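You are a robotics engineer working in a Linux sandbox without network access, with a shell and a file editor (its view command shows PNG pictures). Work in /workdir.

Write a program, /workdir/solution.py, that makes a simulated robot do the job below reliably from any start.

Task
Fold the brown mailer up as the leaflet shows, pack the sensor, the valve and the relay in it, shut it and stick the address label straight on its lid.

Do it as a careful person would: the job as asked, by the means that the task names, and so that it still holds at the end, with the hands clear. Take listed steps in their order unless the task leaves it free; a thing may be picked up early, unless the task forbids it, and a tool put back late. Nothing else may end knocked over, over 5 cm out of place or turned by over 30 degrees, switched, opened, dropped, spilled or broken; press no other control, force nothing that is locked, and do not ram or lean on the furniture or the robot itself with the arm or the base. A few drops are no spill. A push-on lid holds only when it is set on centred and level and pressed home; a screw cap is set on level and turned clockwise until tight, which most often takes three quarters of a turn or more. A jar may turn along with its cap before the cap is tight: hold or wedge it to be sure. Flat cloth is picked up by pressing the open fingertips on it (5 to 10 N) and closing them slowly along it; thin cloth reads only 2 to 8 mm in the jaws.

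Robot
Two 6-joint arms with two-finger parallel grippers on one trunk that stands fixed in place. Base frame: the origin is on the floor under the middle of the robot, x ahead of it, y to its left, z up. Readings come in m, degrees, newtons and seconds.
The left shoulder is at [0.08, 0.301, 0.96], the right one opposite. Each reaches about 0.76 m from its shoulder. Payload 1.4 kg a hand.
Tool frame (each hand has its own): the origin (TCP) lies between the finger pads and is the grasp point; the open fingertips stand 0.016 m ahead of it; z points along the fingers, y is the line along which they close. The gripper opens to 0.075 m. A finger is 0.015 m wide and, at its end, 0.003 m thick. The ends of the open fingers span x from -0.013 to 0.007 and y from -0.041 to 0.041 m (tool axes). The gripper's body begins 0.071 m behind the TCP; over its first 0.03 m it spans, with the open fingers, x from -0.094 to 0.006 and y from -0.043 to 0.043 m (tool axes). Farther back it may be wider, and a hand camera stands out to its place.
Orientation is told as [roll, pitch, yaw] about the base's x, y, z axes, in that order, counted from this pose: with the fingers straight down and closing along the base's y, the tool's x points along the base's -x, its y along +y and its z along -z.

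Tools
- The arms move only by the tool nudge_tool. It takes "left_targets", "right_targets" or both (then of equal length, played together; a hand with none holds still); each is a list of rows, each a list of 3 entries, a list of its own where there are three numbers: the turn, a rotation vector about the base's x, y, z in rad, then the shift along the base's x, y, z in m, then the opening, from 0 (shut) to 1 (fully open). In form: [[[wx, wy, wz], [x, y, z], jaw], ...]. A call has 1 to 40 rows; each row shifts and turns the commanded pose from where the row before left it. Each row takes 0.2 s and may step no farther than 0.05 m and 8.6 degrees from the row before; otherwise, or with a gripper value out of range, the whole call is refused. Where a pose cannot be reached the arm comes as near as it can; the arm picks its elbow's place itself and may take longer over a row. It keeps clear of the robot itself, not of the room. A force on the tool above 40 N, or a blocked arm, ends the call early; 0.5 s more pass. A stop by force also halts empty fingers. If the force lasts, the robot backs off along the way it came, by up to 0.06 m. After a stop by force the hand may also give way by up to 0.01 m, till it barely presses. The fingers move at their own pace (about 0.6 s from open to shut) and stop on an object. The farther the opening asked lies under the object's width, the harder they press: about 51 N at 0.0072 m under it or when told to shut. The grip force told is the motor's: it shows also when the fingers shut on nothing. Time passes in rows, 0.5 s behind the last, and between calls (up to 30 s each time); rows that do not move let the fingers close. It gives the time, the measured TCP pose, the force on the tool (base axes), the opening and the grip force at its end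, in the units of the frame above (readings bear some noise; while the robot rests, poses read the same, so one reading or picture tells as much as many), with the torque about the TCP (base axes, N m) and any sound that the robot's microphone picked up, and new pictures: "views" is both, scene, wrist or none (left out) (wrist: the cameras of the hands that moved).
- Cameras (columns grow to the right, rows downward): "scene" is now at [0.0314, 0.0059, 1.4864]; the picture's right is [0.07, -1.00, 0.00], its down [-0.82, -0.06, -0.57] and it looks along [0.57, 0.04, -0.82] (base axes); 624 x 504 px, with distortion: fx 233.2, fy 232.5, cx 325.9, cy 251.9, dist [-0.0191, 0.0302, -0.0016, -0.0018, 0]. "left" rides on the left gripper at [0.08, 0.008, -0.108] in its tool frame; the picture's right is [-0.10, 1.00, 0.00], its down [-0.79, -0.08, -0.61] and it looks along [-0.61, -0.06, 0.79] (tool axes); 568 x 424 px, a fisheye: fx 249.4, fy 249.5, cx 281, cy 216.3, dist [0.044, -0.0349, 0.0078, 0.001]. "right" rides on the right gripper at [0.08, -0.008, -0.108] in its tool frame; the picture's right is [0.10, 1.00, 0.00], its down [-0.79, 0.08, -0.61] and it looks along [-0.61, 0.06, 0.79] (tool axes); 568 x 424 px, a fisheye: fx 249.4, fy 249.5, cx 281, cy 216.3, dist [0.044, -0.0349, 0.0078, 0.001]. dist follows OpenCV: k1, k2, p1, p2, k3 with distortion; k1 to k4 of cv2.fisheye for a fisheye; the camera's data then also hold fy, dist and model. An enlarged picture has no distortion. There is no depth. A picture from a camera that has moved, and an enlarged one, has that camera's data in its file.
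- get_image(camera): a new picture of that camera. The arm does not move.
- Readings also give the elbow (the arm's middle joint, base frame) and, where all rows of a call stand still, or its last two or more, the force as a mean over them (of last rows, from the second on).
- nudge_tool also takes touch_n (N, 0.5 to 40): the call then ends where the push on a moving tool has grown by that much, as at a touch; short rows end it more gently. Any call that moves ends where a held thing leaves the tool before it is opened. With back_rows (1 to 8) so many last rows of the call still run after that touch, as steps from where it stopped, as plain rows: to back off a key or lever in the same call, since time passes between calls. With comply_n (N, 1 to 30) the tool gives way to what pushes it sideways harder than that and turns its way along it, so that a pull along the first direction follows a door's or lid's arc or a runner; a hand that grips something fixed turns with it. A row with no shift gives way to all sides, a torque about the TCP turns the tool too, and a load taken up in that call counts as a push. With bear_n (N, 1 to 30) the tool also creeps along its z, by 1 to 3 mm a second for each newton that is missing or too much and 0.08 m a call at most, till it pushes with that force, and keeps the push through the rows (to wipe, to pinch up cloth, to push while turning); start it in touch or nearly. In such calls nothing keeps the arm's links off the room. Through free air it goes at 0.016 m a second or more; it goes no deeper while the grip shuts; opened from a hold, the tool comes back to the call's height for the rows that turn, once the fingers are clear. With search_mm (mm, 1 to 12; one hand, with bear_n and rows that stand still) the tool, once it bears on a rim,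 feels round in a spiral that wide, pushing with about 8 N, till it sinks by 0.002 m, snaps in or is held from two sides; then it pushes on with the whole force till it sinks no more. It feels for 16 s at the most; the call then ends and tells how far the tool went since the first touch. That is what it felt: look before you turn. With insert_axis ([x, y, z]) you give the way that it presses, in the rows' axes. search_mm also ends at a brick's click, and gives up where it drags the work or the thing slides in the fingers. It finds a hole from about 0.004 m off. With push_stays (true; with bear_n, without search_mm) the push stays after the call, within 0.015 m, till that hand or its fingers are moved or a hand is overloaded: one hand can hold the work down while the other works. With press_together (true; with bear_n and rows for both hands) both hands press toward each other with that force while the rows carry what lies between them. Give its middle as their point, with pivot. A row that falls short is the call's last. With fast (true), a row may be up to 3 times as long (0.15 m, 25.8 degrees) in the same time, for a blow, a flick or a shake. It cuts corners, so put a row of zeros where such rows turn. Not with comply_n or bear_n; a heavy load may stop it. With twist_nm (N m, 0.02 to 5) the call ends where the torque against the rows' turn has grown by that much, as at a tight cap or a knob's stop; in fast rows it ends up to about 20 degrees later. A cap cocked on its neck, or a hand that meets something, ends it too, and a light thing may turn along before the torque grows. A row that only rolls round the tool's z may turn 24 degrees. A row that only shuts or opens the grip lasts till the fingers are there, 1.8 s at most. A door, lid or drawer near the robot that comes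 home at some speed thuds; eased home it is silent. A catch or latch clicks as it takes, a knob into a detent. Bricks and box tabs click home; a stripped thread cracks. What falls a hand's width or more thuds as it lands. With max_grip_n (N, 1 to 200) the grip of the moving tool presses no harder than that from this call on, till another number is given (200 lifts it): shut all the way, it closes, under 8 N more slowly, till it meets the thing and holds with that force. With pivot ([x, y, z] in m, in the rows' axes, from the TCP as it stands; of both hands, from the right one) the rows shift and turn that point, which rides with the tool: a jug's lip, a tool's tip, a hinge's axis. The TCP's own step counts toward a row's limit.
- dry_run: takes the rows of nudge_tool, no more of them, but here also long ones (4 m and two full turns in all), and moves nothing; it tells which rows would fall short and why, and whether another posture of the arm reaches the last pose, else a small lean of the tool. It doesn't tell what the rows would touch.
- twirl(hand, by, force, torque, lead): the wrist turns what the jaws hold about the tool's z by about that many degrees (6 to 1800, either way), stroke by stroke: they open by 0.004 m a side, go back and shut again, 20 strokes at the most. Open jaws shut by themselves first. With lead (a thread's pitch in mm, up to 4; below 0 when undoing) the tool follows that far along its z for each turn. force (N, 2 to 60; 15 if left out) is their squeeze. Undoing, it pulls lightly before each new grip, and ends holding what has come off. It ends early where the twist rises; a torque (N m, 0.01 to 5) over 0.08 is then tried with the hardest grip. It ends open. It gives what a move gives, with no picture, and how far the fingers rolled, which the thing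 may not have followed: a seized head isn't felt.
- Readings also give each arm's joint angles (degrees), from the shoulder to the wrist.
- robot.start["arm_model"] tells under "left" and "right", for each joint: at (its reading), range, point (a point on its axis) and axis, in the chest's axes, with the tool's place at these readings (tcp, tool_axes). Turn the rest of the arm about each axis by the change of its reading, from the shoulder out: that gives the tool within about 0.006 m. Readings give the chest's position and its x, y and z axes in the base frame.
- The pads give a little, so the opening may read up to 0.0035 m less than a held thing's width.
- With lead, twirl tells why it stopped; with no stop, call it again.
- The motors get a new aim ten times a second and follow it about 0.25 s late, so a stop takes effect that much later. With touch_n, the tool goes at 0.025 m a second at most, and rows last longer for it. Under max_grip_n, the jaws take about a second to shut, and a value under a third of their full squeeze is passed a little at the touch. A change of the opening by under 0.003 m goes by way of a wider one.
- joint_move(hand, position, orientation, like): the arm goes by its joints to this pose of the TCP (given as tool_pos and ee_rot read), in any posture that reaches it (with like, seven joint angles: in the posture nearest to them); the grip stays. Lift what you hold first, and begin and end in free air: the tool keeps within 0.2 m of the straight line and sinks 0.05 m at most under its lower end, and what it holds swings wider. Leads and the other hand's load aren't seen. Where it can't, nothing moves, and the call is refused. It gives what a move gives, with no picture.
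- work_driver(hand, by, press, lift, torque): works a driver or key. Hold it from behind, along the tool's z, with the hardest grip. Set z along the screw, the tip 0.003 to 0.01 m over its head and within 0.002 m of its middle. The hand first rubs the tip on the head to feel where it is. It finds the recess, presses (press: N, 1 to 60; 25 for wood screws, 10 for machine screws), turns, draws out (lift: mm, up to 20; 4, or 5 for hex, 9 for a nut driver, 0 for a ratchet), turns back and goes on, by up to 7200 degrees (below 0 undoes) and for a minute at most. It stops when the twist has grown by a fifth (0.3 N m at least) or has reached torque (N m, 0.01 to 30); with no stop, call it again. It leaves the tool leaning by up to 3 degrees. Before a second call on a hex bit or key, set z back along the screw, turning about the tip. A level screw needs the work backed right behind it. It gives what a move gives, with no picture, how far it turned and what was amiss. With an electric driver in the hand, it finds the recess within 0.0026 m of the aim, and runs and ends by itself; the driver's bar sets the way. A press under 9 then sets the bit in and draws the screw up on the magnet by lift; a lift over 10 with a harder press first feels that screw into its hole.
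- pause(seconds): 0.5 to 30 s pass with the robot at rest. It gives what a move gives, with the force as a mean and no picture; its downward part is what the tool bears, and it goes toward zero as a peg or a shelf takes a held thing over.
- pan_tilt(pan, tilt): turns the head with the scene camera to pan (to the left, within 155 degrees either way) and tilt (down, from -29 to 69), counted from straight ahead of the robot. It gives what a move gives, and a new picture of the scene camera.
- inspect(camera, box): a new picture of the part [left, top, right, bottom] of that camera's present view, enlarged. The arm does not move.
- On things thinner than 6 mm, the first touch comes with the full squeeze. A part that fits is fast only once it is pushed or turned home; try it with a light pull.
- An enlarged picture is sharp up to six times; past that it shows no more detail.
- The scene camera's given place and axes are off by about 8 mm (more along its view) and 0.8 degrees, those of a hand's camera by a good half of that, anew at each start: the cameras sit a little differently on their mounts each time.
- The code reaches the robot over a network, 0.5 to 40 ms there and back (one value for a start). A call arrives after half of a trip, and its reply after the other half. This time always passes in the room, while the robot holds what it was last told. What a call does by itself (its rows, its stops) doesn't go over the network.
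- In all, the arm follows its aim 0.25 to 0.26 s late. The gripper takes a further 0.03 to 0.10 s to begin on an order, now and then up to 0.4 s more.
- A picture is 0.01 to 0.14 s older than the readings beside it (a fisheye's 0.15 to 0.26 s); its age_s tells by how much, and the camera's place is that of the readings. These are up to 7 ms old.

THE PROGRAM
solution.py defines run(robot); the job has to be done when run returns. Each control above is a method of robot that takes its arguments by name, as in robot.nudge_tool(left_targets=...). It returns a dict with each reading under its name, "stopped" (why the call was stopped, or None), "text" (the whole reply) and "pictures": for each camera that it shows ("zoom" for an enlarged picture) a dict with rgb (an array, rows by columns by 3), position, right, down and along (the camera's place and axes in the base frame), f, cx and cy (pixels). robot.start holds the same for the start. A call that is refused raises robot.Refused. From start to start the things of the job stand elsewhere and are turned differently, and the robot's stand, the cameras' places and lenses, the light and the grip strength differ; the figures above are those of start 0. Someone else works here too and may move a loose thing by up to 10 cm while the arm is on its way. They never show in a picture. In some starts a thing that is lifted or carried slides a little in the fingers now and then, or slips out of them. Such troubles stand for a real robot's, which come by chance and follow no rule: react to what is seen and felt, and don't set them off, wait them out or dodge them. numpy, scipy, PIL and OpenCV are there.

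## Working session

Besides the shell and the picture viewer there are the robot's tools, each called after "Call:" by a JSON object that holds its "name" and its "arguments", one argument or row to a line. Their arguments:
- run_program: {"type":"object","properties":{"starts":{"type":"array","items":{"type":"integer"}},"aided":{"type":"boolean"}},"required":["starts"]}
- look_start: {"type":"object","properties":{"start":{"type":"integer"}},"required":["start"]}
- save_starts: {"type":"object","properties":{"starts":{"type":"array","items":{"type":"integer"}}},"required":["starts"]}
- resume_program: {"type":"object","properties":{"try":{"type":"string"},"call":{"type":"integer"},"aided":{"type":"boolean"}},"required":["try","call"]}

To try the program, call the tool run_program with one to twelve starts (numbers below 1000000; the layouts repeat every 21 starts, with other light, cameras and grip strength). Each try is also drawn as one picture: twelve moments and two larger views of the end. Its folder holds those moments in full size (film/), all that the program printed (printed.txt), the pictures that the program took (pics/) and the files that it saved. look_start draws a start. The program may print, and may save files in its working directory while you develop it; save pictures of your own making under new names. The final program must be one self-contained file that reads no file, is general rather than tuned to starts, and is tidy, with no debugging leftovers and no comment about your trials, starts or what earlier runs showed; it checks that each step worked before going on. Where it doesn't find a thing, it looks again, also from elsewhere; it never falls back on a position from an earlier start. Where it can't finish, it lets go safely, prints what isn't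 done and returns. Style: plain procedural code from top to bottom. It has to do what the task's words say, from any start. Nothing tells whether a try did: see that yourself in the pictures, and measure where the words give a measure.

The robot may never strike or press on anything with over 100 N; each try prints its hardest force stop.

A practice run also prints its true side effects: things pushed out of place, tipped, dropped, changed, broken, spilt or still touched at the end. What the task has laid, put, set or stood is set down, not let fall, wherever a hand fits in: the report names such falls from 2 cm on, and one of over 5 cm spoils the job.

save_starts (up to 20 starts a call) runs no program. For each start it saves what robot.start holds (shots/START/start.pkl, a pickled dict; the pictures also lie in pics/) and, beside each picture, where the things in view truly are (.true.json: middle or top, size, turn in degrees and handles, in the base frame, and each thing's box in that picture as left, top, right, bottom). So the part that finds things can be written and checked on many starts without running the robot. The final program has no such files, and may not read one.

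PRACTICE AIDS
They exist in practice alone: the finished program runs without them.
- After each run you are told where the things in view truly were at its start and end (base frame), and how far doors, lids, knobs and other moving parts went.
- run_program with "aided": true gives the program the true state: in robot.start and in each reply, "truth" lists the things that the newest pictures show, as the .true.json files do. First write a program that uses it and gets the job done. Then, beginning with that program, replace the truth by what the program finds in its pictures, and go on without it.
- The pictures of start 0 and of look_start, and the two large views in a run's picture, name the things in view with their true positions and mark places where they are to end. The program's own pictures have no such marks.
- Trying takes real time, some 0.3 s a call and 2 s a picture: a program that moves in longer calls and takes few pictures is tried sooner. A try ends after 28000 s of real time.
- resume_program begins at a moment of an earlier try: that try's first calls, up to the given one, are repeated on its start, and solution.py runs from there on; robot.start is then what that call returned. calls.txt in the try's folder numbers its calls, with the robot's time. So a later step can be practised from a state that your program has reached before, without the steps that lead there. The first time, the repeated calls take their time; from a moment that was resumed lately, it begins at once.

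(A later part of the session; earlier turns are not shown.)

```bash
cd /workdir; cat src/a_base.py src/b_model.py src/c_see.py
```

```text
import re

import numpy as np
import cv2
from scipy.optimize import least_squares
from scipy.spatial.transform import Rotation

# Lengths are in mm, angles in degrees, forces in N. A pose is a 4 x 4 matrix.

TABLE = 740.0
SIDE = {'left': 1, 'right': -1}
S = {}


# ---------------------------------------------------------------- geometry

def sin(a):
    return np.sin(np.radians(a))


def cos(a):
    return np.cos(np.radians(a))


def unit(v):
    v = np.asarray(v, float)
    return v / (np.linalg.norm(v, axis=-1, keepdims=True) + 1e-12)


def shift(*p):
    T = np.eye(4)
    T[:3, 3] = np.ravel(p)
    return T


def turn(axis, angle, about=(0, 0, 0)):
    """The pose that turns by angle round the axis through a point."""
    T = np.eye(4)
    T[:3, :3] = cv2.Rodrigues(unit(axis) * np.radians(angle))[0]
    T[:3, 3] = about - T[:3, :3] @ about
    return T


def twist(v):
    """The pose made of a shift v[:3] and a rotation vector v[3:]."""
    return shift(v[:3]) @ turn(v[3:], np.linalg.norm(v[3:]))


def rotvec(T):
    return np.degrees(Rotation.from_matrix(T[:3, :3]).as_rotvec())


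def inv(T):
    return np.linalg.inv(T)


def at(T, p):
    return np.asarray(p, float) @ T[:3, :3].T + T[:3, 3]


def flat_pose(x, y, yaw, z=TABLE):
    return shift(x, y, z) @ turn(Z, yaw)


def heading(T):
    return np.degrees(np.arctan2(T[1, 0], T[0, 0]))


def wrap(a, period=360):
    return (a + period / 2) % period - period / 2


X, Y, Z = np.eye(3)
DOWN = np.diag([-1.0, 1, -1, 1])


# ---------------------------------------------------------------- the arms' joints

def chain(h, q):
    """A point on each joint's axis, the axes, and the tool's pose."""
    s = SIDE[h]
    base = shift(60, 300 * s, 960) @ turn(Z, -s * q[0])
    upper = base @ shift(20, 0, 0) @ turn(Y, q[1])
    fore = upper @ shift(0, 0, 264) @ turn(Y, q[2] - 90)
    wrist = fore @ shift(245, 0, 60) @ turn(Y, q[3] - 90)
    hand = wrist @ shift(0, 0, -74) @ turn(X, s * (q[4] - 90)) @ turn(Z, s * q[5]) @ DOWN
    points = np.array([T[:3, 3] for T in (base, upper, fore, wrist, hand, hand)])
    axes = np.array([-s * Z, base[:3, 1], base[:3, 1], base[:3, 1], s * wrist[:3, 0], -s * hand[:3, 2]])
    return points, axes, hand @ shift(44, 0, 166.3)


def forward(h, q):
    return chain(h, q)[2]


def joints_for(h, T):
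    s = SIDE[h]
    w = at(T, [-44, 0, -166.3]) - [60, 300 * s, 960]
    yaw = np.degrees(np.arctan2(w[1], w[0]))
    pitch, roll, spin = Rotation.from_matrix((turn(Z, -yaw) @ T @ DOWN)[:3, :3]).as_euler('YXZ', degrees=True)
    v = np.array([np.hypot(w[0], w[1]) - 20 + 74 * sin(pitch), w[2] + 74 * cos(pitch)])
    fore = np.hypot(245, 60)
    bend = np.degrees(np.arccos(np.clip((v @ v - 264 ** 2 - fore ** 2) / (2 * 264 * fore), -1, 1)))
    q2 = np.degrees(np.arctan2(v[0], v[1]) - np.arctan2(fore * sin(bend), 264 + fore * cos(bend)))
    q3 = bend + np.degrees(np.arctan2(60, 245))
    return np.array([-s * yaw, q2, q3, pitch + 180 - q2 - q3, s * roll + 90, s * spin])


def read_pose(h, reply):
    T = shift(1000 * np.array(reply[h + '_tool_pos']))
    T[:3, :3] = Rotation.from_euler('xyz', reply[h + '_ee_rot'], degrees=True).as_matrix()
    return T @ DOWN


# ---------------------------------------------------------------- the mailer
# Its own axes: the origin is under the middle of the floor, x runs along the front wall, y toward the lid.

CARD = 3.0


def mirrored(half):
    return half + [(-x, y) for x, y in half[::-1]]


def make_panels():
    """For each panel: its parent, a point of its crease, the crease's direction, and its outline in the flat blank."""
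    notch = [(11 * cos(a), -124 + 11 * sin(a)) for a in (0, 25, 50, 75)]
    ear = [(90, 62.5), (141, 62.5), (144, 66), (144, 107), (120, 120.5), (90, 120.5)]
    wing = [(82.7, 126), (95, 128), (108, 136), (123, 153), (138, 176), (138, 214.5), (82.7, 233)]
    panels = {
        'floor': (None, (0, 0), X, mirrored([(93, -59), (93, 59)])),
        'front': ('floor', (0, -59), -X, mirrored([(90, -59), (90, -124)] + notch)),
        'back': ('floor', (0, 59), X, mirrored([(90, 59), (90, 124)])),
        'lid': ('back', (0, 124), X, mirrored([(82.7, 124), (82.7, 239)])),
        'tuck': ('lid', (0, 239), X, mirrored([(77.5, 239), (77.5, 281), (72, 294), (60, 299)]))}
    for s, n in ((-1, 'L'), (1, 'R')):
        for name, parent, x, outline in (
                ('front ear', 'front', 90, [(x, -y) for x, y in ear]),
                ('back ear', 'back', 90, ear),
                ('wing', 'lid', 82.7, wing),
                ('outer', 'floor', 93, [(93, -59), (99, -60.5), (158.5, -60.5), (158.5, 60.5), (99, 60.5), (93, 59)]),
                ('top', 'outer' + n, 158.5, [(158.5, -56.5), (165, -56.5), (165, 56.5), (158.5, 56.5)]),
                ('inner', 'top' + n, 165, [(165, -56.5), (227.7, -53.7), (227.7, -43), (230.5, -43), (230.5, -20),
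                                          (227.7, -20), (227.7, 20), (230.5, 20), (230.5, 43), (227.7, 43),
                                          (227.7, 53.7), (165, 56.5)])):
            panels[name + n] = (parent, (s * x, 0), -s * Y, [(s * x, y) for x, y in outline])
    return panels


PANELS = make_panels()


def panel_poses(folds):
    """Where the folds take each panel of the flat blank."""
    poses = {None: np.eye(4)}
    for name, (parent, point, axis, _) in PANELS.items():
        poses[name] = poses[parent] @ turn(axis, folds.get(name, 0), np.array([*point, CARD / 2]))
    return poses


def make_rims():
    """Points along the outline of both faces of each panel, with the outline's direction."""
    rims = {}
    for name, (_, _, _, outline) in PANELS.items():
        corners = np.array(outline, float)
        points, ways = [], []
        for a, b in zip(corners, np.roll(corners, -1, 0)):
            n = int(np.linalg.norm(b - a) / 4) + 1
            points += [a + (b - a) * k / n for k in range(n)]
            ways += [unit(b - a) * (k > 0) for k in range(n)]
        rims[name] = (np.array([[(*p, z) for p in points] for z in (0, CARD)]), np.array([(*w, 0) for w in ways]))
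    return rims


def make_lines():
    """The dark lines on the inner face (creases, cuts and slots): their panel, the folds that spoil them, and points."""
    lines = [('floor', ['front'], (-85, -59), (85, -59)), ('floor', ['back'], (-85, 59), (85, 59)),
             ('back', ['lid'], (-78, 124), (78, 124)), ('lid', ['tuck'], (-73, 239), (73, 239))]
    for s, n in ((-1, 'L'), (1, 'R')):
        lines.append(('lid', ['wing' + n], (82.7 * s, 132), (82.7 * s, 228)))
        for t, wall in ((-1, 'front'), (1, 'back')):
            lines += [('floor', ['outer' + n], (86.7 * s, 22 * t), (86.7 * s, 41 * t)),
                      (wall, [wall + ' ear' + n], (90 * s, 67 * t), (90 * s, 117 * t)),
                      ('floor', [wall, wall + ' ear' + n, 'outer' + n], (100 * s, 61.5 * t), (138 * s, 61.5 * t))]
    return [(panel, spoil, np.linspace((*a, CARD), (*b, CARD), int(np.hypot(*np.subtract(a, b)) / 4)))
            for panel, spoil, a, b in lines]


def make_flat():
    """The flat blank as a picture of panel numbers, 1 mm a pixel, with its origin at (250, 150)."""
    flat = np.zeros((470, 500), np.float32)
    for i, (_, _, _, outline) in enumerate(PANELS.values()):
        cv2.fillPoly(flat, [np.round(np.add(outline, (250, 150))).astype(np.int32)], i + 1)
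    return flat


RIMS, LINES, FLAT = make_rims(), make_lines(), make_flat()


def hidden(points, eye, poses):
    """Which points a panel hides from the eye; all in the mailer's axes."""
    covered = np.zeros(len(points), bool)
    for i, name in enumerate(PANELS):
        T = shift(0, 0, -CARD / 2) @ inv(poses[name])
        p, e = at(T, points), at(T, eye)
        crossing = p + (e - p) * (p[:, 2:] / (p[:, 2:] - e[2] + 1e-9))
        u, v = np.clip(crossing[:, :2] + (250, 150), 0, (499, 469)).round().astype(int).T
        covered |= (p[:, 2] * e[2] < 0) & (abs(p[:, 2]) > 2.5) & (FLAT[v, u] == i + 1)
    return covered


# ---------------------------------------------------------------- pictures

def camera_pose(pic):
    T = shift(1000 * np.array(pic['position']))
    u, _, v = np.linalg.svd(np.column_stack([pic['right'], pic['down'], pic['along']]))
    T[:3, :3] = u @ v
    return T


def project(pic, p):
    """Pixels of points given in the camera's axes."""
    x, y, z = np.moveaxis(p, -1, 0)
    k = pic.get('dist')
    if 'fish' in str(pic.get('model')):
        r = np.hypot(x, y) + 1e-9
        t = np.minimum(np.arctan2(r, z), 1.6)
        g = t * (1 + k[0] * t ** 2 + k[1] * t ** 4 + k[2] * t ** 6 + k[3] * t ** 8) / r
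        x, y = x * g, y * g
    else:
        x, y = x / np.maximum(z, 1), y / np.maximum(z, 1)
        if k is not None:
            r = np.minimum(x * x + y * y, 4)
            g = 1 + k[0] * r + k[1] * r * r
            x, y = x * g + 2 * k[2] * x * y + k[3] * (r + 2 * x * x), y * g + k[2] * (r + 2 * y * y) + 2 * k[3] * x * y
    return np.stack([pic['cx'] + pic['f'] * x, pic['cy'] + pic.get('fy', pic['f']) * y], -1)


def sample(image, px):
    return cv2.remap(image, px.astype(np.float32), None, cv2.INTER_LINEAR, borderValue=0)


def prepare(pic):
    """Adds to a picture how brown each pixel is, how much like the table, and where it shows anything."""
    rgb = pic['rgb'].astype(np.float32)
    red, green, blue = np.moveaxis(cv2.GaussianBlur(rgb, (0, 0), 0.8) + 4, -1, 0)
    warm, mid = np.log(red / blue), np.log(green / blue)
    valid = np.ones(warm.shape, np.uint8)
    if 'fish' in str(pic.get('model')):
        valid[:] = 0
        cv2.circle(valid, (int(pic['cx']), int(pic['cy'])), 268, 1, -1)
    grey = (valid > 0) & (blue > 50) & (warm < 0.1) & (warm > -0.45)
    if grey.any():
        warm, mid = warm - np.median(warm[grey]), mid - np.median(mid[grey])
    pic['brown'] = ((warm > 0.3) & (warm < 1.15) & (mid > 0.42 * warm) & (mid < 0.8 * warm)).astype(np.float32)
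    ratio = np.median((blue / red)[pic['brown'] > 0]) if pic['brown'].any() else 0.55
    pic['pale'] = rgb[..., 2] - 0.8 * ratio * rgb[..., 0]
    pic['red'] = cv2.GaussianBlur(rgb[..., 0] - 0.4 * rgb[..., 2], (0, 0), 1)
    pic['warm'], pic['valid'] = warm, cv2.erode(valid, np.ones((5, 5), np.uint8), borderValue=0)
    return pic


def mailer_mask(pic, T, poses, scale=1):
    """The pixels that the mailer covers, with T leading from its axes to the camera's."""
    mask = np.zeros(np.multiply(pic['valid'].shape, scale), np.uint8)
    for name, (points, _) in RIMS.items():
        px = np.clip(project(pic, at(T @ poses[name], np.concatenate([points, points.mean(0)[None]]))), -3000, 3000)
        for face in ((px + 0.5) * scale - 0.5) * 8:
            cv2.fillPoly(mask, [face.astype(np.int32)], 1, shift=3)
    return mask


def match_outline(pic, T, folds, reach):
    """Pairs points of the mailer's outline with the nearest border between card and background in the picture."""
    poses = panel_poses(folds)
    mask = mailer_mask(pic, T, poses, 2).astype(np.float32)
    names, points, px, normal = [], [], [], []
    for name, (rim, way) in RIMS.items():
        p = project(pic, at(T @ poses[name], rim))
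        n = unit(project(pic, at(T @ poses[name], rim + way)) - p)[..., ::-1] * [1, -1]
        plus, minus = (sample(mask, (p + k * n) * 2 + 0.5) for k in (2.5, -2.5))
        n = n * np.sign(minus - plus)[..., None]
        outer = (np.sum((p - p[::-1]) * n, -1) > 0) & (abs(minus - plus) > 0.9)
        outer &= sample(mask, (p + 7 * n) * 2 + 0.5) < 0.1
        names += [name] * outer.sum()
        points.append(rim[outer]), px.append(p[outer]), normal.append(n[outer])
    names, points, px, normal = np.array(names), np.vstack(points), np.vstack(px), np.vstack(normal)
    if len(px) == 0:
        return names, points, px, normal, 0
    steps = np.arange(-reach - 6, reach + 6.1, 0.5)
    line = px[:, None] + steps[:, None] * normal[:, None]
    pale, brown, valid = (sample(pic[k].astype(np.float32), line) for k in ('pale', 'brown', 'valid'))
    i = np.arange(12, len(steps) - 12)
    rise = (pale[:, i + 2] - pale[:, i - 2]) / (pale[:, i + 5] + 10).clip(10)
    good = (brown[:, i - 12] > 0.5) & (brown[:, i + 7] < 0.5) & (brown[:, i + 12] < 0.5) & (valid[:, i + 5] * valid[:, i - 12] > 0.9)
    rise = np.where(good & (rise > 0.1), pale[:, i + 2] - pale[:, i - 2], 0)
    best = np.argmax(rise / (1 + (steps[i] / reach) ** 2), 1)
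    rows = np.arange(len(px))
    found = (rise[rows, best] > 0) & (best > 0) & (best < len(i) - 1)
    near = i[best][:, None] + np.arange(-3, 4)
    slope = (pale[rows[:, None], near + 1] - pale[rows[:, None], near - 1]).clip(1e-3) ** 2
    offset = (steps[near] * slope).sum(1) / slope.sum(1)
    seen = int(((valid[:, len(steps) // 2] > 0.9) & (brown[:, len(steps) // 2 - 12] > 0.5)).sum())
    return names[found], points[found], (px + offset[:, None] * normal)[found], normal[found], seen


def match_lines(pic, T, folds, reach):
    """Pairs points of the creases, cuts and slots in view with the nearest dark lines in the picture."""
    poses = panel_poses(folds)
    lines = [line for line in LINES if all(abs(folds.get(name, 0)) < 8 for name in line[1])]
    if not lines:
        return np.array([], str), np.zeros((0, 3)), np.zeros((0, 2)), np.zeros((0, 2)), 0
    names = np.array([panel for panel, _, p in lines for _ in p])
    points = np.vstack([p for _, _, p in lines])
    here, along, across = (np.vstack([at(poses[panel], p + unit(p[1] - p[0]) @ R) for panel, _, p in lines])
                           for R in (np.zeros((3, 3)), np.eye(3), turn(Z, 90)[:3, :3]))
    px, along, across = (project(pic, at(T, p)) for p in (here, along, across))
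    along = unit(along - px)
    normal = along[:, ::-1] * [1, -1]
    scale = abs(np.sum((across - px) * normal, 1))
    steps = np.arange(-reach - 1, reach + 1.1, 0.5)
    line = px[:, None] + steps[:, None] * normal[:, None]
    flank = (np.maximum(3, 5 * scale)[:, None] * normal)[:, None]
    middle, one, other = (sum(sample(pic['red'], line + k * flank + j * along[:, None]) for j in (-2, 0, 2)) for k in (0, 1, -1))
    clear = np.min([sample(pic['brown'] * pic['valid'], line + k * flank) for k in (1.3, -1.3)], 0) > 0.9
    depth = np.where(clear, 1 - middle / np.minimum(one, other).clip(10), 0)
    best = np.argmax(depth / (1 + (steps / reach) ** 2), 1)
    deepest = depth[np.arange(len(px)), best]
    weight = (depth - 0.5 * deepest[:, None]).clip(0) * (abs(steps - steps[best, None]) < 2 + 3 * scale[:, None])
    offset = weight @ steps / (weight.sum(1) + 1e-9)
    seen = clear[:, len(steps) // 2] & (scale > 0.5) & ~hidden(here, inv(T)[:3, 3], poses)
    found = seen & (deepest > 0.05) & (best > 0) & (best < len(steps) - 1)
    return names[found], points[found], (px + offset[:, None] * normal)[found], normal[found], int(seen.sum())


def match(pic, T, folds, reach):
    edges, lines = match_outline(pic, T, folds, reach), match_lines(pic, T, folds, min(reach, 10))
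    if reach > 12:
        return edges
    return (*[np.concatenate(pair) for pair in zip(edges[:4], lines[:4])], edges[4] + lines[4])


def outline_misses(pic, T, folds, pairs):
    names, points, px, normal, _ = pairs
    poses = panel_poses(folds)
    moved = np.empty_like(points)
    for name in set(names):
        moved[names == name] = at(poses[name], points[names == name])
    return np.sum((project(pic, at(T, moved)) - px) * normal, 1)


def fit_shape(pic, explain, spread):
    """Finds rough numbers v, within three times their spread, for which the mailer covers the brown of a picture."""
    worth = pic['brown'] - 0.4

    def score(v):
        (T,), folds = explain(v)
        return (mailer_mask(pic, T, panel_poses(folds)) * worth).sum() - 30 * np.sum((v / spread) ** 2)

    v = np.zeros(len(spread))
    for size in (1, 0.5, 0.25, 0.12):
        for step in size * np.diag(spread)[spread > 1.9]:
            v = max((v + k * step for k in (0, 1, -1, 2, -2)), key=score)
    return v


def fit_outline(pics, explain, spread, reaches, start=0):
    """Finds the numbers v, each about as large as its spread, for which explain(v) lays the mailer on the pictures.

    explain gives the mailer's pose in each camera, and its folds. Returned are v and the share of the
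    outline in view that fits.
    """
    spread = np.asarray(spread, float)
    v = np.zeros(len(spread)) + start

    def misses(v):
        poses, folds = explain(v)
        return np.concatenate([outline_misses(p, T, folds, m) for p, T, m in zip(pics, poses, matches)])

    for reach in reaches:
        poses, folds = explain(v)
        matches = [match(p, T, folds, reach) for p, T in zip(pics, poses)]
        miss = misses(v)
        J = np.column_stack([(misses(v + 0.05 * e) - miss) / 0.05 for e in np.eye(len(v))])
        step = np.zeros(len(v))
        for width in reach * np.array([1, 0.6, 0.4, 0.3, 0.25, 0.25]):
            weight = 1 / (1 + ((miss + J @ step) / width) ** 2) ** 2 / (4 * width) ** 2
            information = J.T @ (J * weight[:, None])
            step = -np.linalg.solve(information + np.diag(spread ** -2), J.T @ (weight * miss) + v / spread ** 2)
        v = v + step
    return v, (abs(misses(v)) < 1.3).sum() / max(sum(m[4] for m in matches), 100)
```

```bash
cd /workdir; cat src/d_move.py src/e_find.py
```

```text
# ---------------------------------------------------------------- moving the arms

LOW = np.array([-148, -88, 15, -88, 2, -118.0])
HIGH = np.array([173, 118, 175, 88, 178, 118.0])
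STIFFNESS = np.radians([80, 80, 80, 10, 10, 10]) * 1000  # N mm a degree
FRICTION = np.array([0.35, 1.15, 0.9, 0.85, 0.65, 0.62])  # degrees by which a joint trails its command
TIP = np.array([0, 0, 16.0])
OPEN = 75.0


class Failed(Exception):
    """A step did not work."""


def call(name, **arguments):
    reply = getattr(S['robot'], name)(**arguments)
    if 'left_tool_pos' in reply:
        S['reply'] = reply
    return reply


def begin(robot):
    S.update(robot=robot, reply=robot.start, box=np.eye(4), folds={}, scene=np.eye(4))
    for h in SIDE:
        T = read_pose(h, robot.start)
        S[h] = dict(command=T, q=joints_for(h, T), lead=np.zeros(6), offsets=np.zeros(6), local=np.zeros(6),
                    trim=np.zeros(6), jaw=OPEN, way=way(T), mount=MOUNT[h])


def read_joints(h):
    return joints_for(h, read_pose(h, S['reply']))


def tool_pose(h):
    """Where the hand truly is."""
    return twist_at(forward(h, read_joints(h) + S[h]['offsets']), S[h]['local'])


def twist_at(T, v):
    """A tool pose shifted by v[:3] and turned by v[3:] about its tip, in base axes."""
    return shift(v[:3]) @ turn(v[3:], np.linalg.norm(v[3:]), at(T, TIP)) @ T


def gap(h):
    return 1000 * S['reply'][h + '_finger_gap']


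def way(pose, point=TIP, force=(0, 0, 0), jaw=None, free=False):
    """A pose to pass, with the force that the tool's point is to push with; a free one is reached joint by joint."""
    return dict(pose=pose, point=np.array(point, float), force=np.array(force, float), jaw=jaw, free=free)


def aim(place, fingers, closing, point=TIP, force=(0, 0, 0), frame=None, **more):
    """The way that puts a point of the tool at a place; everything is given in the mailer's axes or another frame."""
    frame = S['box'] if frame is None else frame
    z = unit(fingers)
    y = unit(closing - z * (z @ closing))
    T = np.eye(4)
    T[:3, :3] = np.column_stack([np.cross(y, z), y, z])
    return way(frame @ shift(place) @ T @ shift(-np.array(point)), point, frame[:3, :3] @ force, **more)


def shifted(w, by=(0, 0, 0), force=None, frame=None, **more):
    """The same way, moved along the mailer's axes or with another force."""
    R = (S['box'] if frame is None else frame)[:3, :3]
    return {**w, 'pose': shift(R @ by) @ w['pose'], 'force': w['force'] if force is None else R @ force,
            'jaw': None, 'free': False, **more}


def margin(h, pose):
    """By how many degrees the joints stay inside their ranges."""
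    q = joints_for(h, pose) - S[h]['offsets']
    return min((q - LOW).min(), (HIGH - q).min(), q[2] - 20)


def roomy(h, pose):
    """Whether the arm takes a pose with room to spare at its joints, over the table and before the trunk."""
    outmost = np.vstack([chain(h, joints_for(h, pose))[0][3:5], at(pose, [[88, 0, -120], [-96, 45, -70], [-96, -45, -70]])])
    return margin(h, pose) > 4 and all(z > TABLE + 25 and (abs(y) > 230 or x > (205 if z < 1010 else 185)) for x, y, z in outmost)


def between(h, a, b, step):
    """The ways of single rows from a to b."""
    start, end = at(a['pose'], b['point']), at(b['pose'], b['point'])
    spin = rotvec(b['pose'] @ inv(a['pose']))
    qa, qb = joints_for(h, a['pose']), joints_for(h, b['pose'])
    angle = np.linalg.norm(qb - qa) if b['free'] else np.linalg.norm(spin)
    n = int(max(np.linalg.norm(end - start) / step, angle / min(7.5, 0.6 * step),
                np.linalg.norm(b['force'] - a['force']) / 2.5)) + 1
    ways = []
    for t in np.arange(1, n + 1) / n:
        pose = (forward(h, qa + t * (qb - qa)) if b['free'] else
                shift(t * (end - start)) @ turn(spin, t * np.linalg.norm(spin), start) @ a['pose'])
        ways.append({**b, 'pose': pose, 'force': a['force'] + t * (b['force'] - a['force'])})
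    return ways


def command_for(h, w):
    """The command that brings the soft, rubbing joints to a way."""
    arm = S[h]
    q = joints_for(h, twist_at(w['pose'], arm['trim'] - arm['local'])) - arm['offsets']
    arm['lead'] = np.clip(arm['lead'] + 8 * (q - arm['q']), -FRICTION, FRICTION)
    arm['q'], arm['way'] = q, w
    points, axes, T = chain(h, q)
    load = np.cross(axes, at(T, w['point']) - points) @ w['force'] / STIFFNESS
    return forward(h, np.clip(q + arm['lead'] + load, LOW + 0.5, HIGH - 0.5))


def move(step=30, rest=0, options=None, **ways):
    """Takes one or both hands along their ways, by about step mm a row; two hands keep in time way by way."""
    goals = []
    for i in range(max(map(len, ways.values()))):
        paths = {h: between(h, S[h]['way'], w[i], step) if i < len(w) else [S[h]['way']] for h, w in ways.items()}
        n = max(map(len, paths.values()))
        for k in range(n):
            goals.append({})
            for h, path in paths.items():
                w = path[-(-(k + 1) * len(path) // n) - 1]
                S[h]['jaw'] = S[h]['jaw'] if w['jaw'] is None else w['jaw']
                goals[-1][h] = command_for(h, w), S[h]['jaw']
    return play(goals + goals[-1:] * rest, options or {})


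def play(goals, options):
    """Sends the hands through commanded poses and openings, and returns all that the robot said."""
    said = ''
    while goals:
        rows, reached = {h: [] for h in goals[0]}, []
        command = {h: S[h]['command'] for h in rows}
        for i, goal in enumerate(goals):
            steps = {h: np.r_[(T - command[h])[:3, 3], rotvec(T @ inv(command[h]))] for h, (T, _) in goal.items()}
            parts = int(max(max(np.linalg.norm(v[:3]) / 49, np.linalg.norm(v[3:]) / 8.5) for v in steps.values())) + 1
            if len(reached) + parts > 40:
                break
            for _ in range(parts):
                for h, v in steps.items():
                    rows[h].append([list(np.radians(v[3:] / parts)), list(v[:3] / parts / 1000), goal[h][1] / OPEN])
                    command[h] = shift(v[:3] / parts) @ turn(v[3:], np.linalg.norm(v[3:]) / parts, command[h][:3, 3]) @ command[h]
                reached.append((i, dict(command)))
        reply = call('nudge_tool', **{h + '_targets': r for h, r in rows.items()}, **options)
        said += reply['text']
        cut = re.search(r'(?:stopped in|as the arm can:) row (\d+)', reply['text'])
        row = int(cut[1]) - 1 if cut else len(reached) - 1
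        for h in rows:
            before, goal = reached[row - 1][1][h] if row else S[h]['command'], reached[row][1][h]
            short = re.search(h + r' hand out of reach.*?short by ([\d.]+) m and ([\d.]+) deg', reply['text'])
            S[h]['command'] = read_pose(h, reply) if reply['stopped'] else stopped_short(before, goal, short) if short else goal
            if short and apart(S[h]['command'], goals[reached[row][0]][h][0]) > 70:
                raise Failed('the %s hand cannot get to its place' % h)
        if reply['stopped'] and 'held thing left' not in reply['stopped']:
            raise Failed('a move ended short: ' + reply['stopped'])
        goals = goals[reached[row][0] + 1:]
    return said


def apart(a, b):
    """How far two poses are apart, with 3 mm for each degree."""
    return np.linalg.norm((b - a)[:3, 3]) + 3 * np.linalg.norm(rotvec(b @ inv(a)))


def stopped_short(a, b, short):
    """Where the command stands after a row from a to b has fallen short."""
    t = np.clip(1 - (1000 * float(short[1]) + 3 * float(short[2])) / (apart(a, b) + 1e-9), 0, 1)
    spin = rotvec(b @ inv(a))
    return shift(t * (b - a)[:3, 3]) @ turn(spin, t * np.linalg.norm(spin), a[:3, 3]) @ a


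def miss(h):
    """How far the tool's point is from its way, in the mailer's axes."""
    w = S[h]['way']
    return S['box'][:3, :3].T @ (at(tool_pose(h), w['point']) - at(w['pose'], w['point']))


def where(h, point=None):
    """The place of a point of the tool in the mailer's axes."""
    return at(inv(S['box']) @ tool_pose(h), S[h]['way']['point'] if point is None else point)


def settle(h, axes=(1, 1, 1), close=0.8, tries=3):
    """Corrects the command till the hand is on its way along the given axes of the mailer."""
    for _ in range(tries):
        off = S['box'][:3, :3] @ (miss(h) * axes)
        tilt = rotvec(tool_pose(h) @ inv(S[h]['way']['pose']))
        if np.linalg.norm(off) < close:
            return
        S[h]['trim'] = np.clip(S[h]['trim'] - 0.7 * np.r_[off, tilt], -25, 25)
        move(**{h: [S[h]['way']]})


def travel(**ways):
    """Takes hands through free air."""
    for h in ways:
        S[h]['trim'] = np.zeros(6)
    move(step=45, **{h: [{**w, 'free': True} for w in path] for h, path in ways.items()})


def parked(h):
    return way(shift(270, 400 * SIDE[h], 960) @ DOWN, jaw=OPEN)


def aside(h):
    """The way on which an arm hides nothing of the table."""
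    return way(shift(200, 470 * SIDE[h], 1010) @ turn(Z, 30 * SIDE[h]) @ DOWN, jaw=OPEN)


# ---------------------------------------------------------------- finding the mailer, and where the hands truly are

MOUNT = {'left': twist(np.array([79.8, 7.9, -107.3, -28.43, -31.37, 91.77])),
         'right': twist(np.array([79.8, -7.9, -107.3, -30.55, -27.72, 81.10]))}
FINGER_EDGE = np.array([(6.5, 44.5, -8), (6, 40, 16), (6, 37.5, 16), (-6, 37.5, 16), (-27, 38, -8)])


def picture(camera):
    call('pause', seconds=0.5)
    return prepare(dict(call('get_image', camera=camera)['pictures'][camera]))


def scene_camera(pic):
    return camera_pose(pic) @ S['scene']


def hand_camera(h):
    return tool_pose(h) @ S[h]['mount']


def enlarged(place, half):
    """An enlarged picture of what the scene camera sees round a place."""
    view = S['view']
    p = at(inv(scene_camera(view)), place)
    u, v = project(view, p)
    size = view['f'] * half / p[2]
    height, width = view['rgb'].shape[:2]
    box = np.clip([u - size, v - 0.8 * size, u + size, v + 0.8 * size], 0, [width - 1, height - 1] * 2)
    return prepare(dict(call('inspect', camera='scene', box=[int(b) for b in box])['pictures']['zoom']))


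def from_above(pic, camera, image, height=0, scale=3):
    """An image of a camera laid on the table's plane; rows run along x and columns along y, scale mm each."""
    x, y = np.mgrid[100:900:scale, -700:700:scale].astype(float)
    return sample(image, project(pic, at(inv(camera), np.stack([x, y, np.full_like(x, TABLE + height)], -1))))


def find_blank(pic):
    """The pose of the flat blank, by trying its shape at every turn."""
    brown = from_above(pic, scene_camera(pic), pic['brown'], scale=5)
    brown = np.pad(2 * brown - 1, 70, constant_values=-1)
    best = (-1e9, None)
    for yaw in range(0, 360, 4):
        shape = np.zeros((141, 141), np.float32)
        for _, _, _, outline in PANELS.values():
            corners = np.array(outline) @ turn(Z, yaw)[:2, :2].T / 5 + 70
            cv2.fillPoly(shape, [np.round(corners[:, ::-1]).astype(np.int32)], 1)
        _, score, _, (j, i) = cv2.minMaxLoc(cv2.matchTemplate(brown, shape, cv2.TM_CCORR))
        if score / shape.sum() > best[0]:
            best = (score / shape.sum(), flat_pose(100 + 5 * i, -700 + 5 * j, yaw))
    return best[1] if best[0] > 0.3 else None


def fit_mount(h, pic):
    """The hand camera's place on the hand, from the open fingertips in front of the card."""
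    rgb = pic['rgb'].astype(np.float32)
    red = rgb[..., 0] - 0.8 * rgb[..., 2]
    t = np.r_[np.arange(0.1, 0.95, 0.07), 1.3, 1.5, 1.7, np.arange(3.1, 3.95, 0.07)]
    edge = np.column_stack([np.interp(t, range(5), c) for c in FINGER_EDGE.T])
    ahead = np.column_stack([np.interp(t + 0.01, range(5), c) for c in FINGER_EDGE.T])
    edge, ahead = (np.vstack([e, e * [1, -1, 1]]) for e in (edge, ahead))
    v = np.zeros(3)

    def pixels(v, points=edge):
        return project(pic, at(inv(shift(v) @ MOUNT[h]), points))

    for reach in (14, 10, 5, 3, 3):
        px = pixels(v)
        normal = unit(pixels(v, ahead) - px)[:, ::-1] * [-1, 1] * np.sign(edge[:, 1:2])
        steps = np.arange(-reach, reach + 0.1, 0.25)
        line = px[:, None] + steps[:, None] * normal[:, None]
        rise = (sample(red, line + normal[:, None]) - sample(red, line - normal[:, None])).clip(0)
        rise *= (rise > 0.6 * rise.max(1, keepdims=True)) & (abs(steps - steps[rise.argmax(1), None]) < 2)
        good = rise.max(1) > 0.4 * np.percentile(rise.max(1), 80)
        found = px + normal * ((rise @ steps) / (rise.sum(1) + 1e-9))[:, None]
        fit = least_squares(lambda v: np.r_[np.sum((pixels(v) - found) * normal, 1)[good], v / 10], v,
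                            loss='cauchy', f_scale=reach / 5)
        v = fit.x
    return shift(v) @ MOUNT[h] if (abs(fit.fun) < 1).sum() > 0.7 * len(edge) else None


def sight(pic, camera, box):
    """The flat blank's pose in a camera, from a guess that may be some degrees off."""
    pivot = shift(0, 0, -200 if 'dist' in pic else 0)

    def explain(v):
        return [inv(camera @ pivot @ twist(v) @ inv(pivot)) @ box], {}

    v, share = fit_outline([pic], explain, [15] * 3 + [4] * 3, (40, 40, 30, 20, 12, 7, 4, 3, 3))
    return explain(v)[0][0] if share > 0.5 else None


def find_mailer():
    """Finds the flat blank with the scene camera, and by it that camera's true height and tilt."""
    for pan, tilt in ((0, 58), (15, 50), (-15, 64)):
        S['view'] = prepare(dict(call('pan_tilt', pan=pan, tilt=tilt)['pictures']['scene']))
        box = find_blank(S['view'])
        if box is None:
            continue
        pic = enlarged(at(box, [0, 70, 0]), 330)
        T = sight(pic, scene_camera(pic), box)
        if T is not None:
            S['box'] = box
            return pic, T
    raise Failed('the flat mailer is not to be seen')


def calibrate(scene_pic, scene_sight):
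    """Finds the offsets of all joints and the cameras' true places from views of the flat blank."""
    views = []
    centre = at(S['box'], [0, 30, 0])
    for h, s in SIDE.items():
        mounts = []
        for yaw, lean, height in ((20, (0, 0), 70), (80, (0, -0.3), 90), (-35, (0.3, -0.2), 100), (45, (0.1, 0), 60)):
            frame = flat_pose(np.clip(centre[0], 380, 440), s * max(s * centre[1] + 20, -30), -s * yaw)
            travel(**{h: [aim([-40, 0, height], [lean[0], s * lean[1], -1], Y, frame=frame, jaw=OPEN)]})
            pic = picture(h)
            mounts.append(fit_mount(h, pic))
            T = sight(pic, hand_camera(h), S['box'])
            if T is not None:
                views.append((h, read_joints(h), T))
        travel(**{h: [aside(h)]})
        mounts = [m for m in mounts if m is not None]
        if not mounts or sum(v[0] == h for v in views) < 2:
            raise Failed('the %s camera does not show the blank and the fingers' % h)
        S[h]['mount'] = shift(np.median([m[:3, 3] for m in mounts], 0) - MOUNT[h][:3, 3]) @ MOUNT[h]

    def misses(v):
        box = S['box'] @ flat_pose(*v[:3], 0)
        scene = inv(camera_pose(scene_pic)) @ box @ inv(scene_sight)
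        out = [scene[:3, 3] / 6, rotvec(scene) / 0.5, v[3:] / 2]
        for h, q, T in views:
            seen = box @ inv(S[h]['mount'] @ T)
            told = forward(h, q + (v[3:9] if h == 'left' else v[9:]))
            out += [(seen - told)[:3, 3] / 1.5, rotvec(seen @ inv(told)) / [0.4, 0.4, 0.8], (seen - forward(h, q))[:3, 3] / 10]
        return np.concatenate(out)

    fit = least_squares(misses, np.zeros(15), loss='soft_l1')
    v = fit.x
    S['box'] = S['box'] @ flat_pose(*v[:3], 0)
    S['scene'] = inv(camera_pose(scene_pic)) @ S['box'] @ inv(scene_sight)
    for h, offsets in (('left', v[3:9]), ('right', v[9:])):
        S[h]['offsets'] = offsets
        S[h]['way'] = way(forward(h, S[h]['q'] + offsets))
    debug('calibration', v[3:9], v[9:], [S[h]['mount'][:3, 3] - MOUNT[h][:3, 3] for h in SIDE], round(np.sqrt(np.mean(fit.fun ** 2)), 2), len(views))


def look(h=None, moved=3, unsure=None, half=290):
    """Updates the mailer's pose and unsure folds from the scene camera, or these and the hand's pose from its camera.

    Tells whether the picture fits.
    """
    unsure = unsure or {}
    pic = picture(h) if h else enlarged(at(S['box'], [0, 40, 60]), half)
    if h:
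        S[h]['local'] = np.zeros(6)
    camera = tool_pose(h) if h else scene_camera(pic)

    def state(v):
        folds = {**S['folds'], **{name: S['folds'].get(name, 0) + a for name, a in zip(unsure, v[9:])}}
        return S['box'] @ flat_pose(*v[:3], 0), folds

    def explain(v):
        box, folds = state(v)
        return [inv(twist_at(camera, v[3:9]) @ S[h]['mount'] if h else camera @ twist(v[3:9])) @ box], folds

    own = [1.5, 1.5, 2, 0.6, 0.6, 1] if h else [0.3] * 3 + [0.03] * 3
    share, v = 0, None
    for far in (moved,) if h else (moved, 20, 50):
        spread = np.array([far, far, min(far / 2.5, 12)] + own + list(unsure.values()), float)
        fit = (fit_outline([pic], explain, spread, (20, 12, 7, 4, 3, 3)) if h else
               fit_outline([pic], explain, spread, (12, 7, 4, 3, 3), fit_shape(pic, explain, spread)))
        if v is None or fit[1] > share + 0.1:
            v, share = fit
        if share > 0.6:
            break
    debug('look', h or '', v[:3], v[3:9] if h else dict(zip(unsure, [round(state(v)[1][k]) for k in unsure])), round(share, 2), overlay=(pic, explain(v)[0][0], state(v)[1]))
    if share > 0.4:
        S['box'], S['folds'] = state(v)
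        if h:
            S[h]['local'] = v[3:9]
    if h:
        S[h]['way'] = {**S[h]['way'], 'pose': twist_at(forward(h, S[h]['q'] + S[h]['offsets']), S[h]['local'] - S[h]['trim'])}
    return share > 0.55
```

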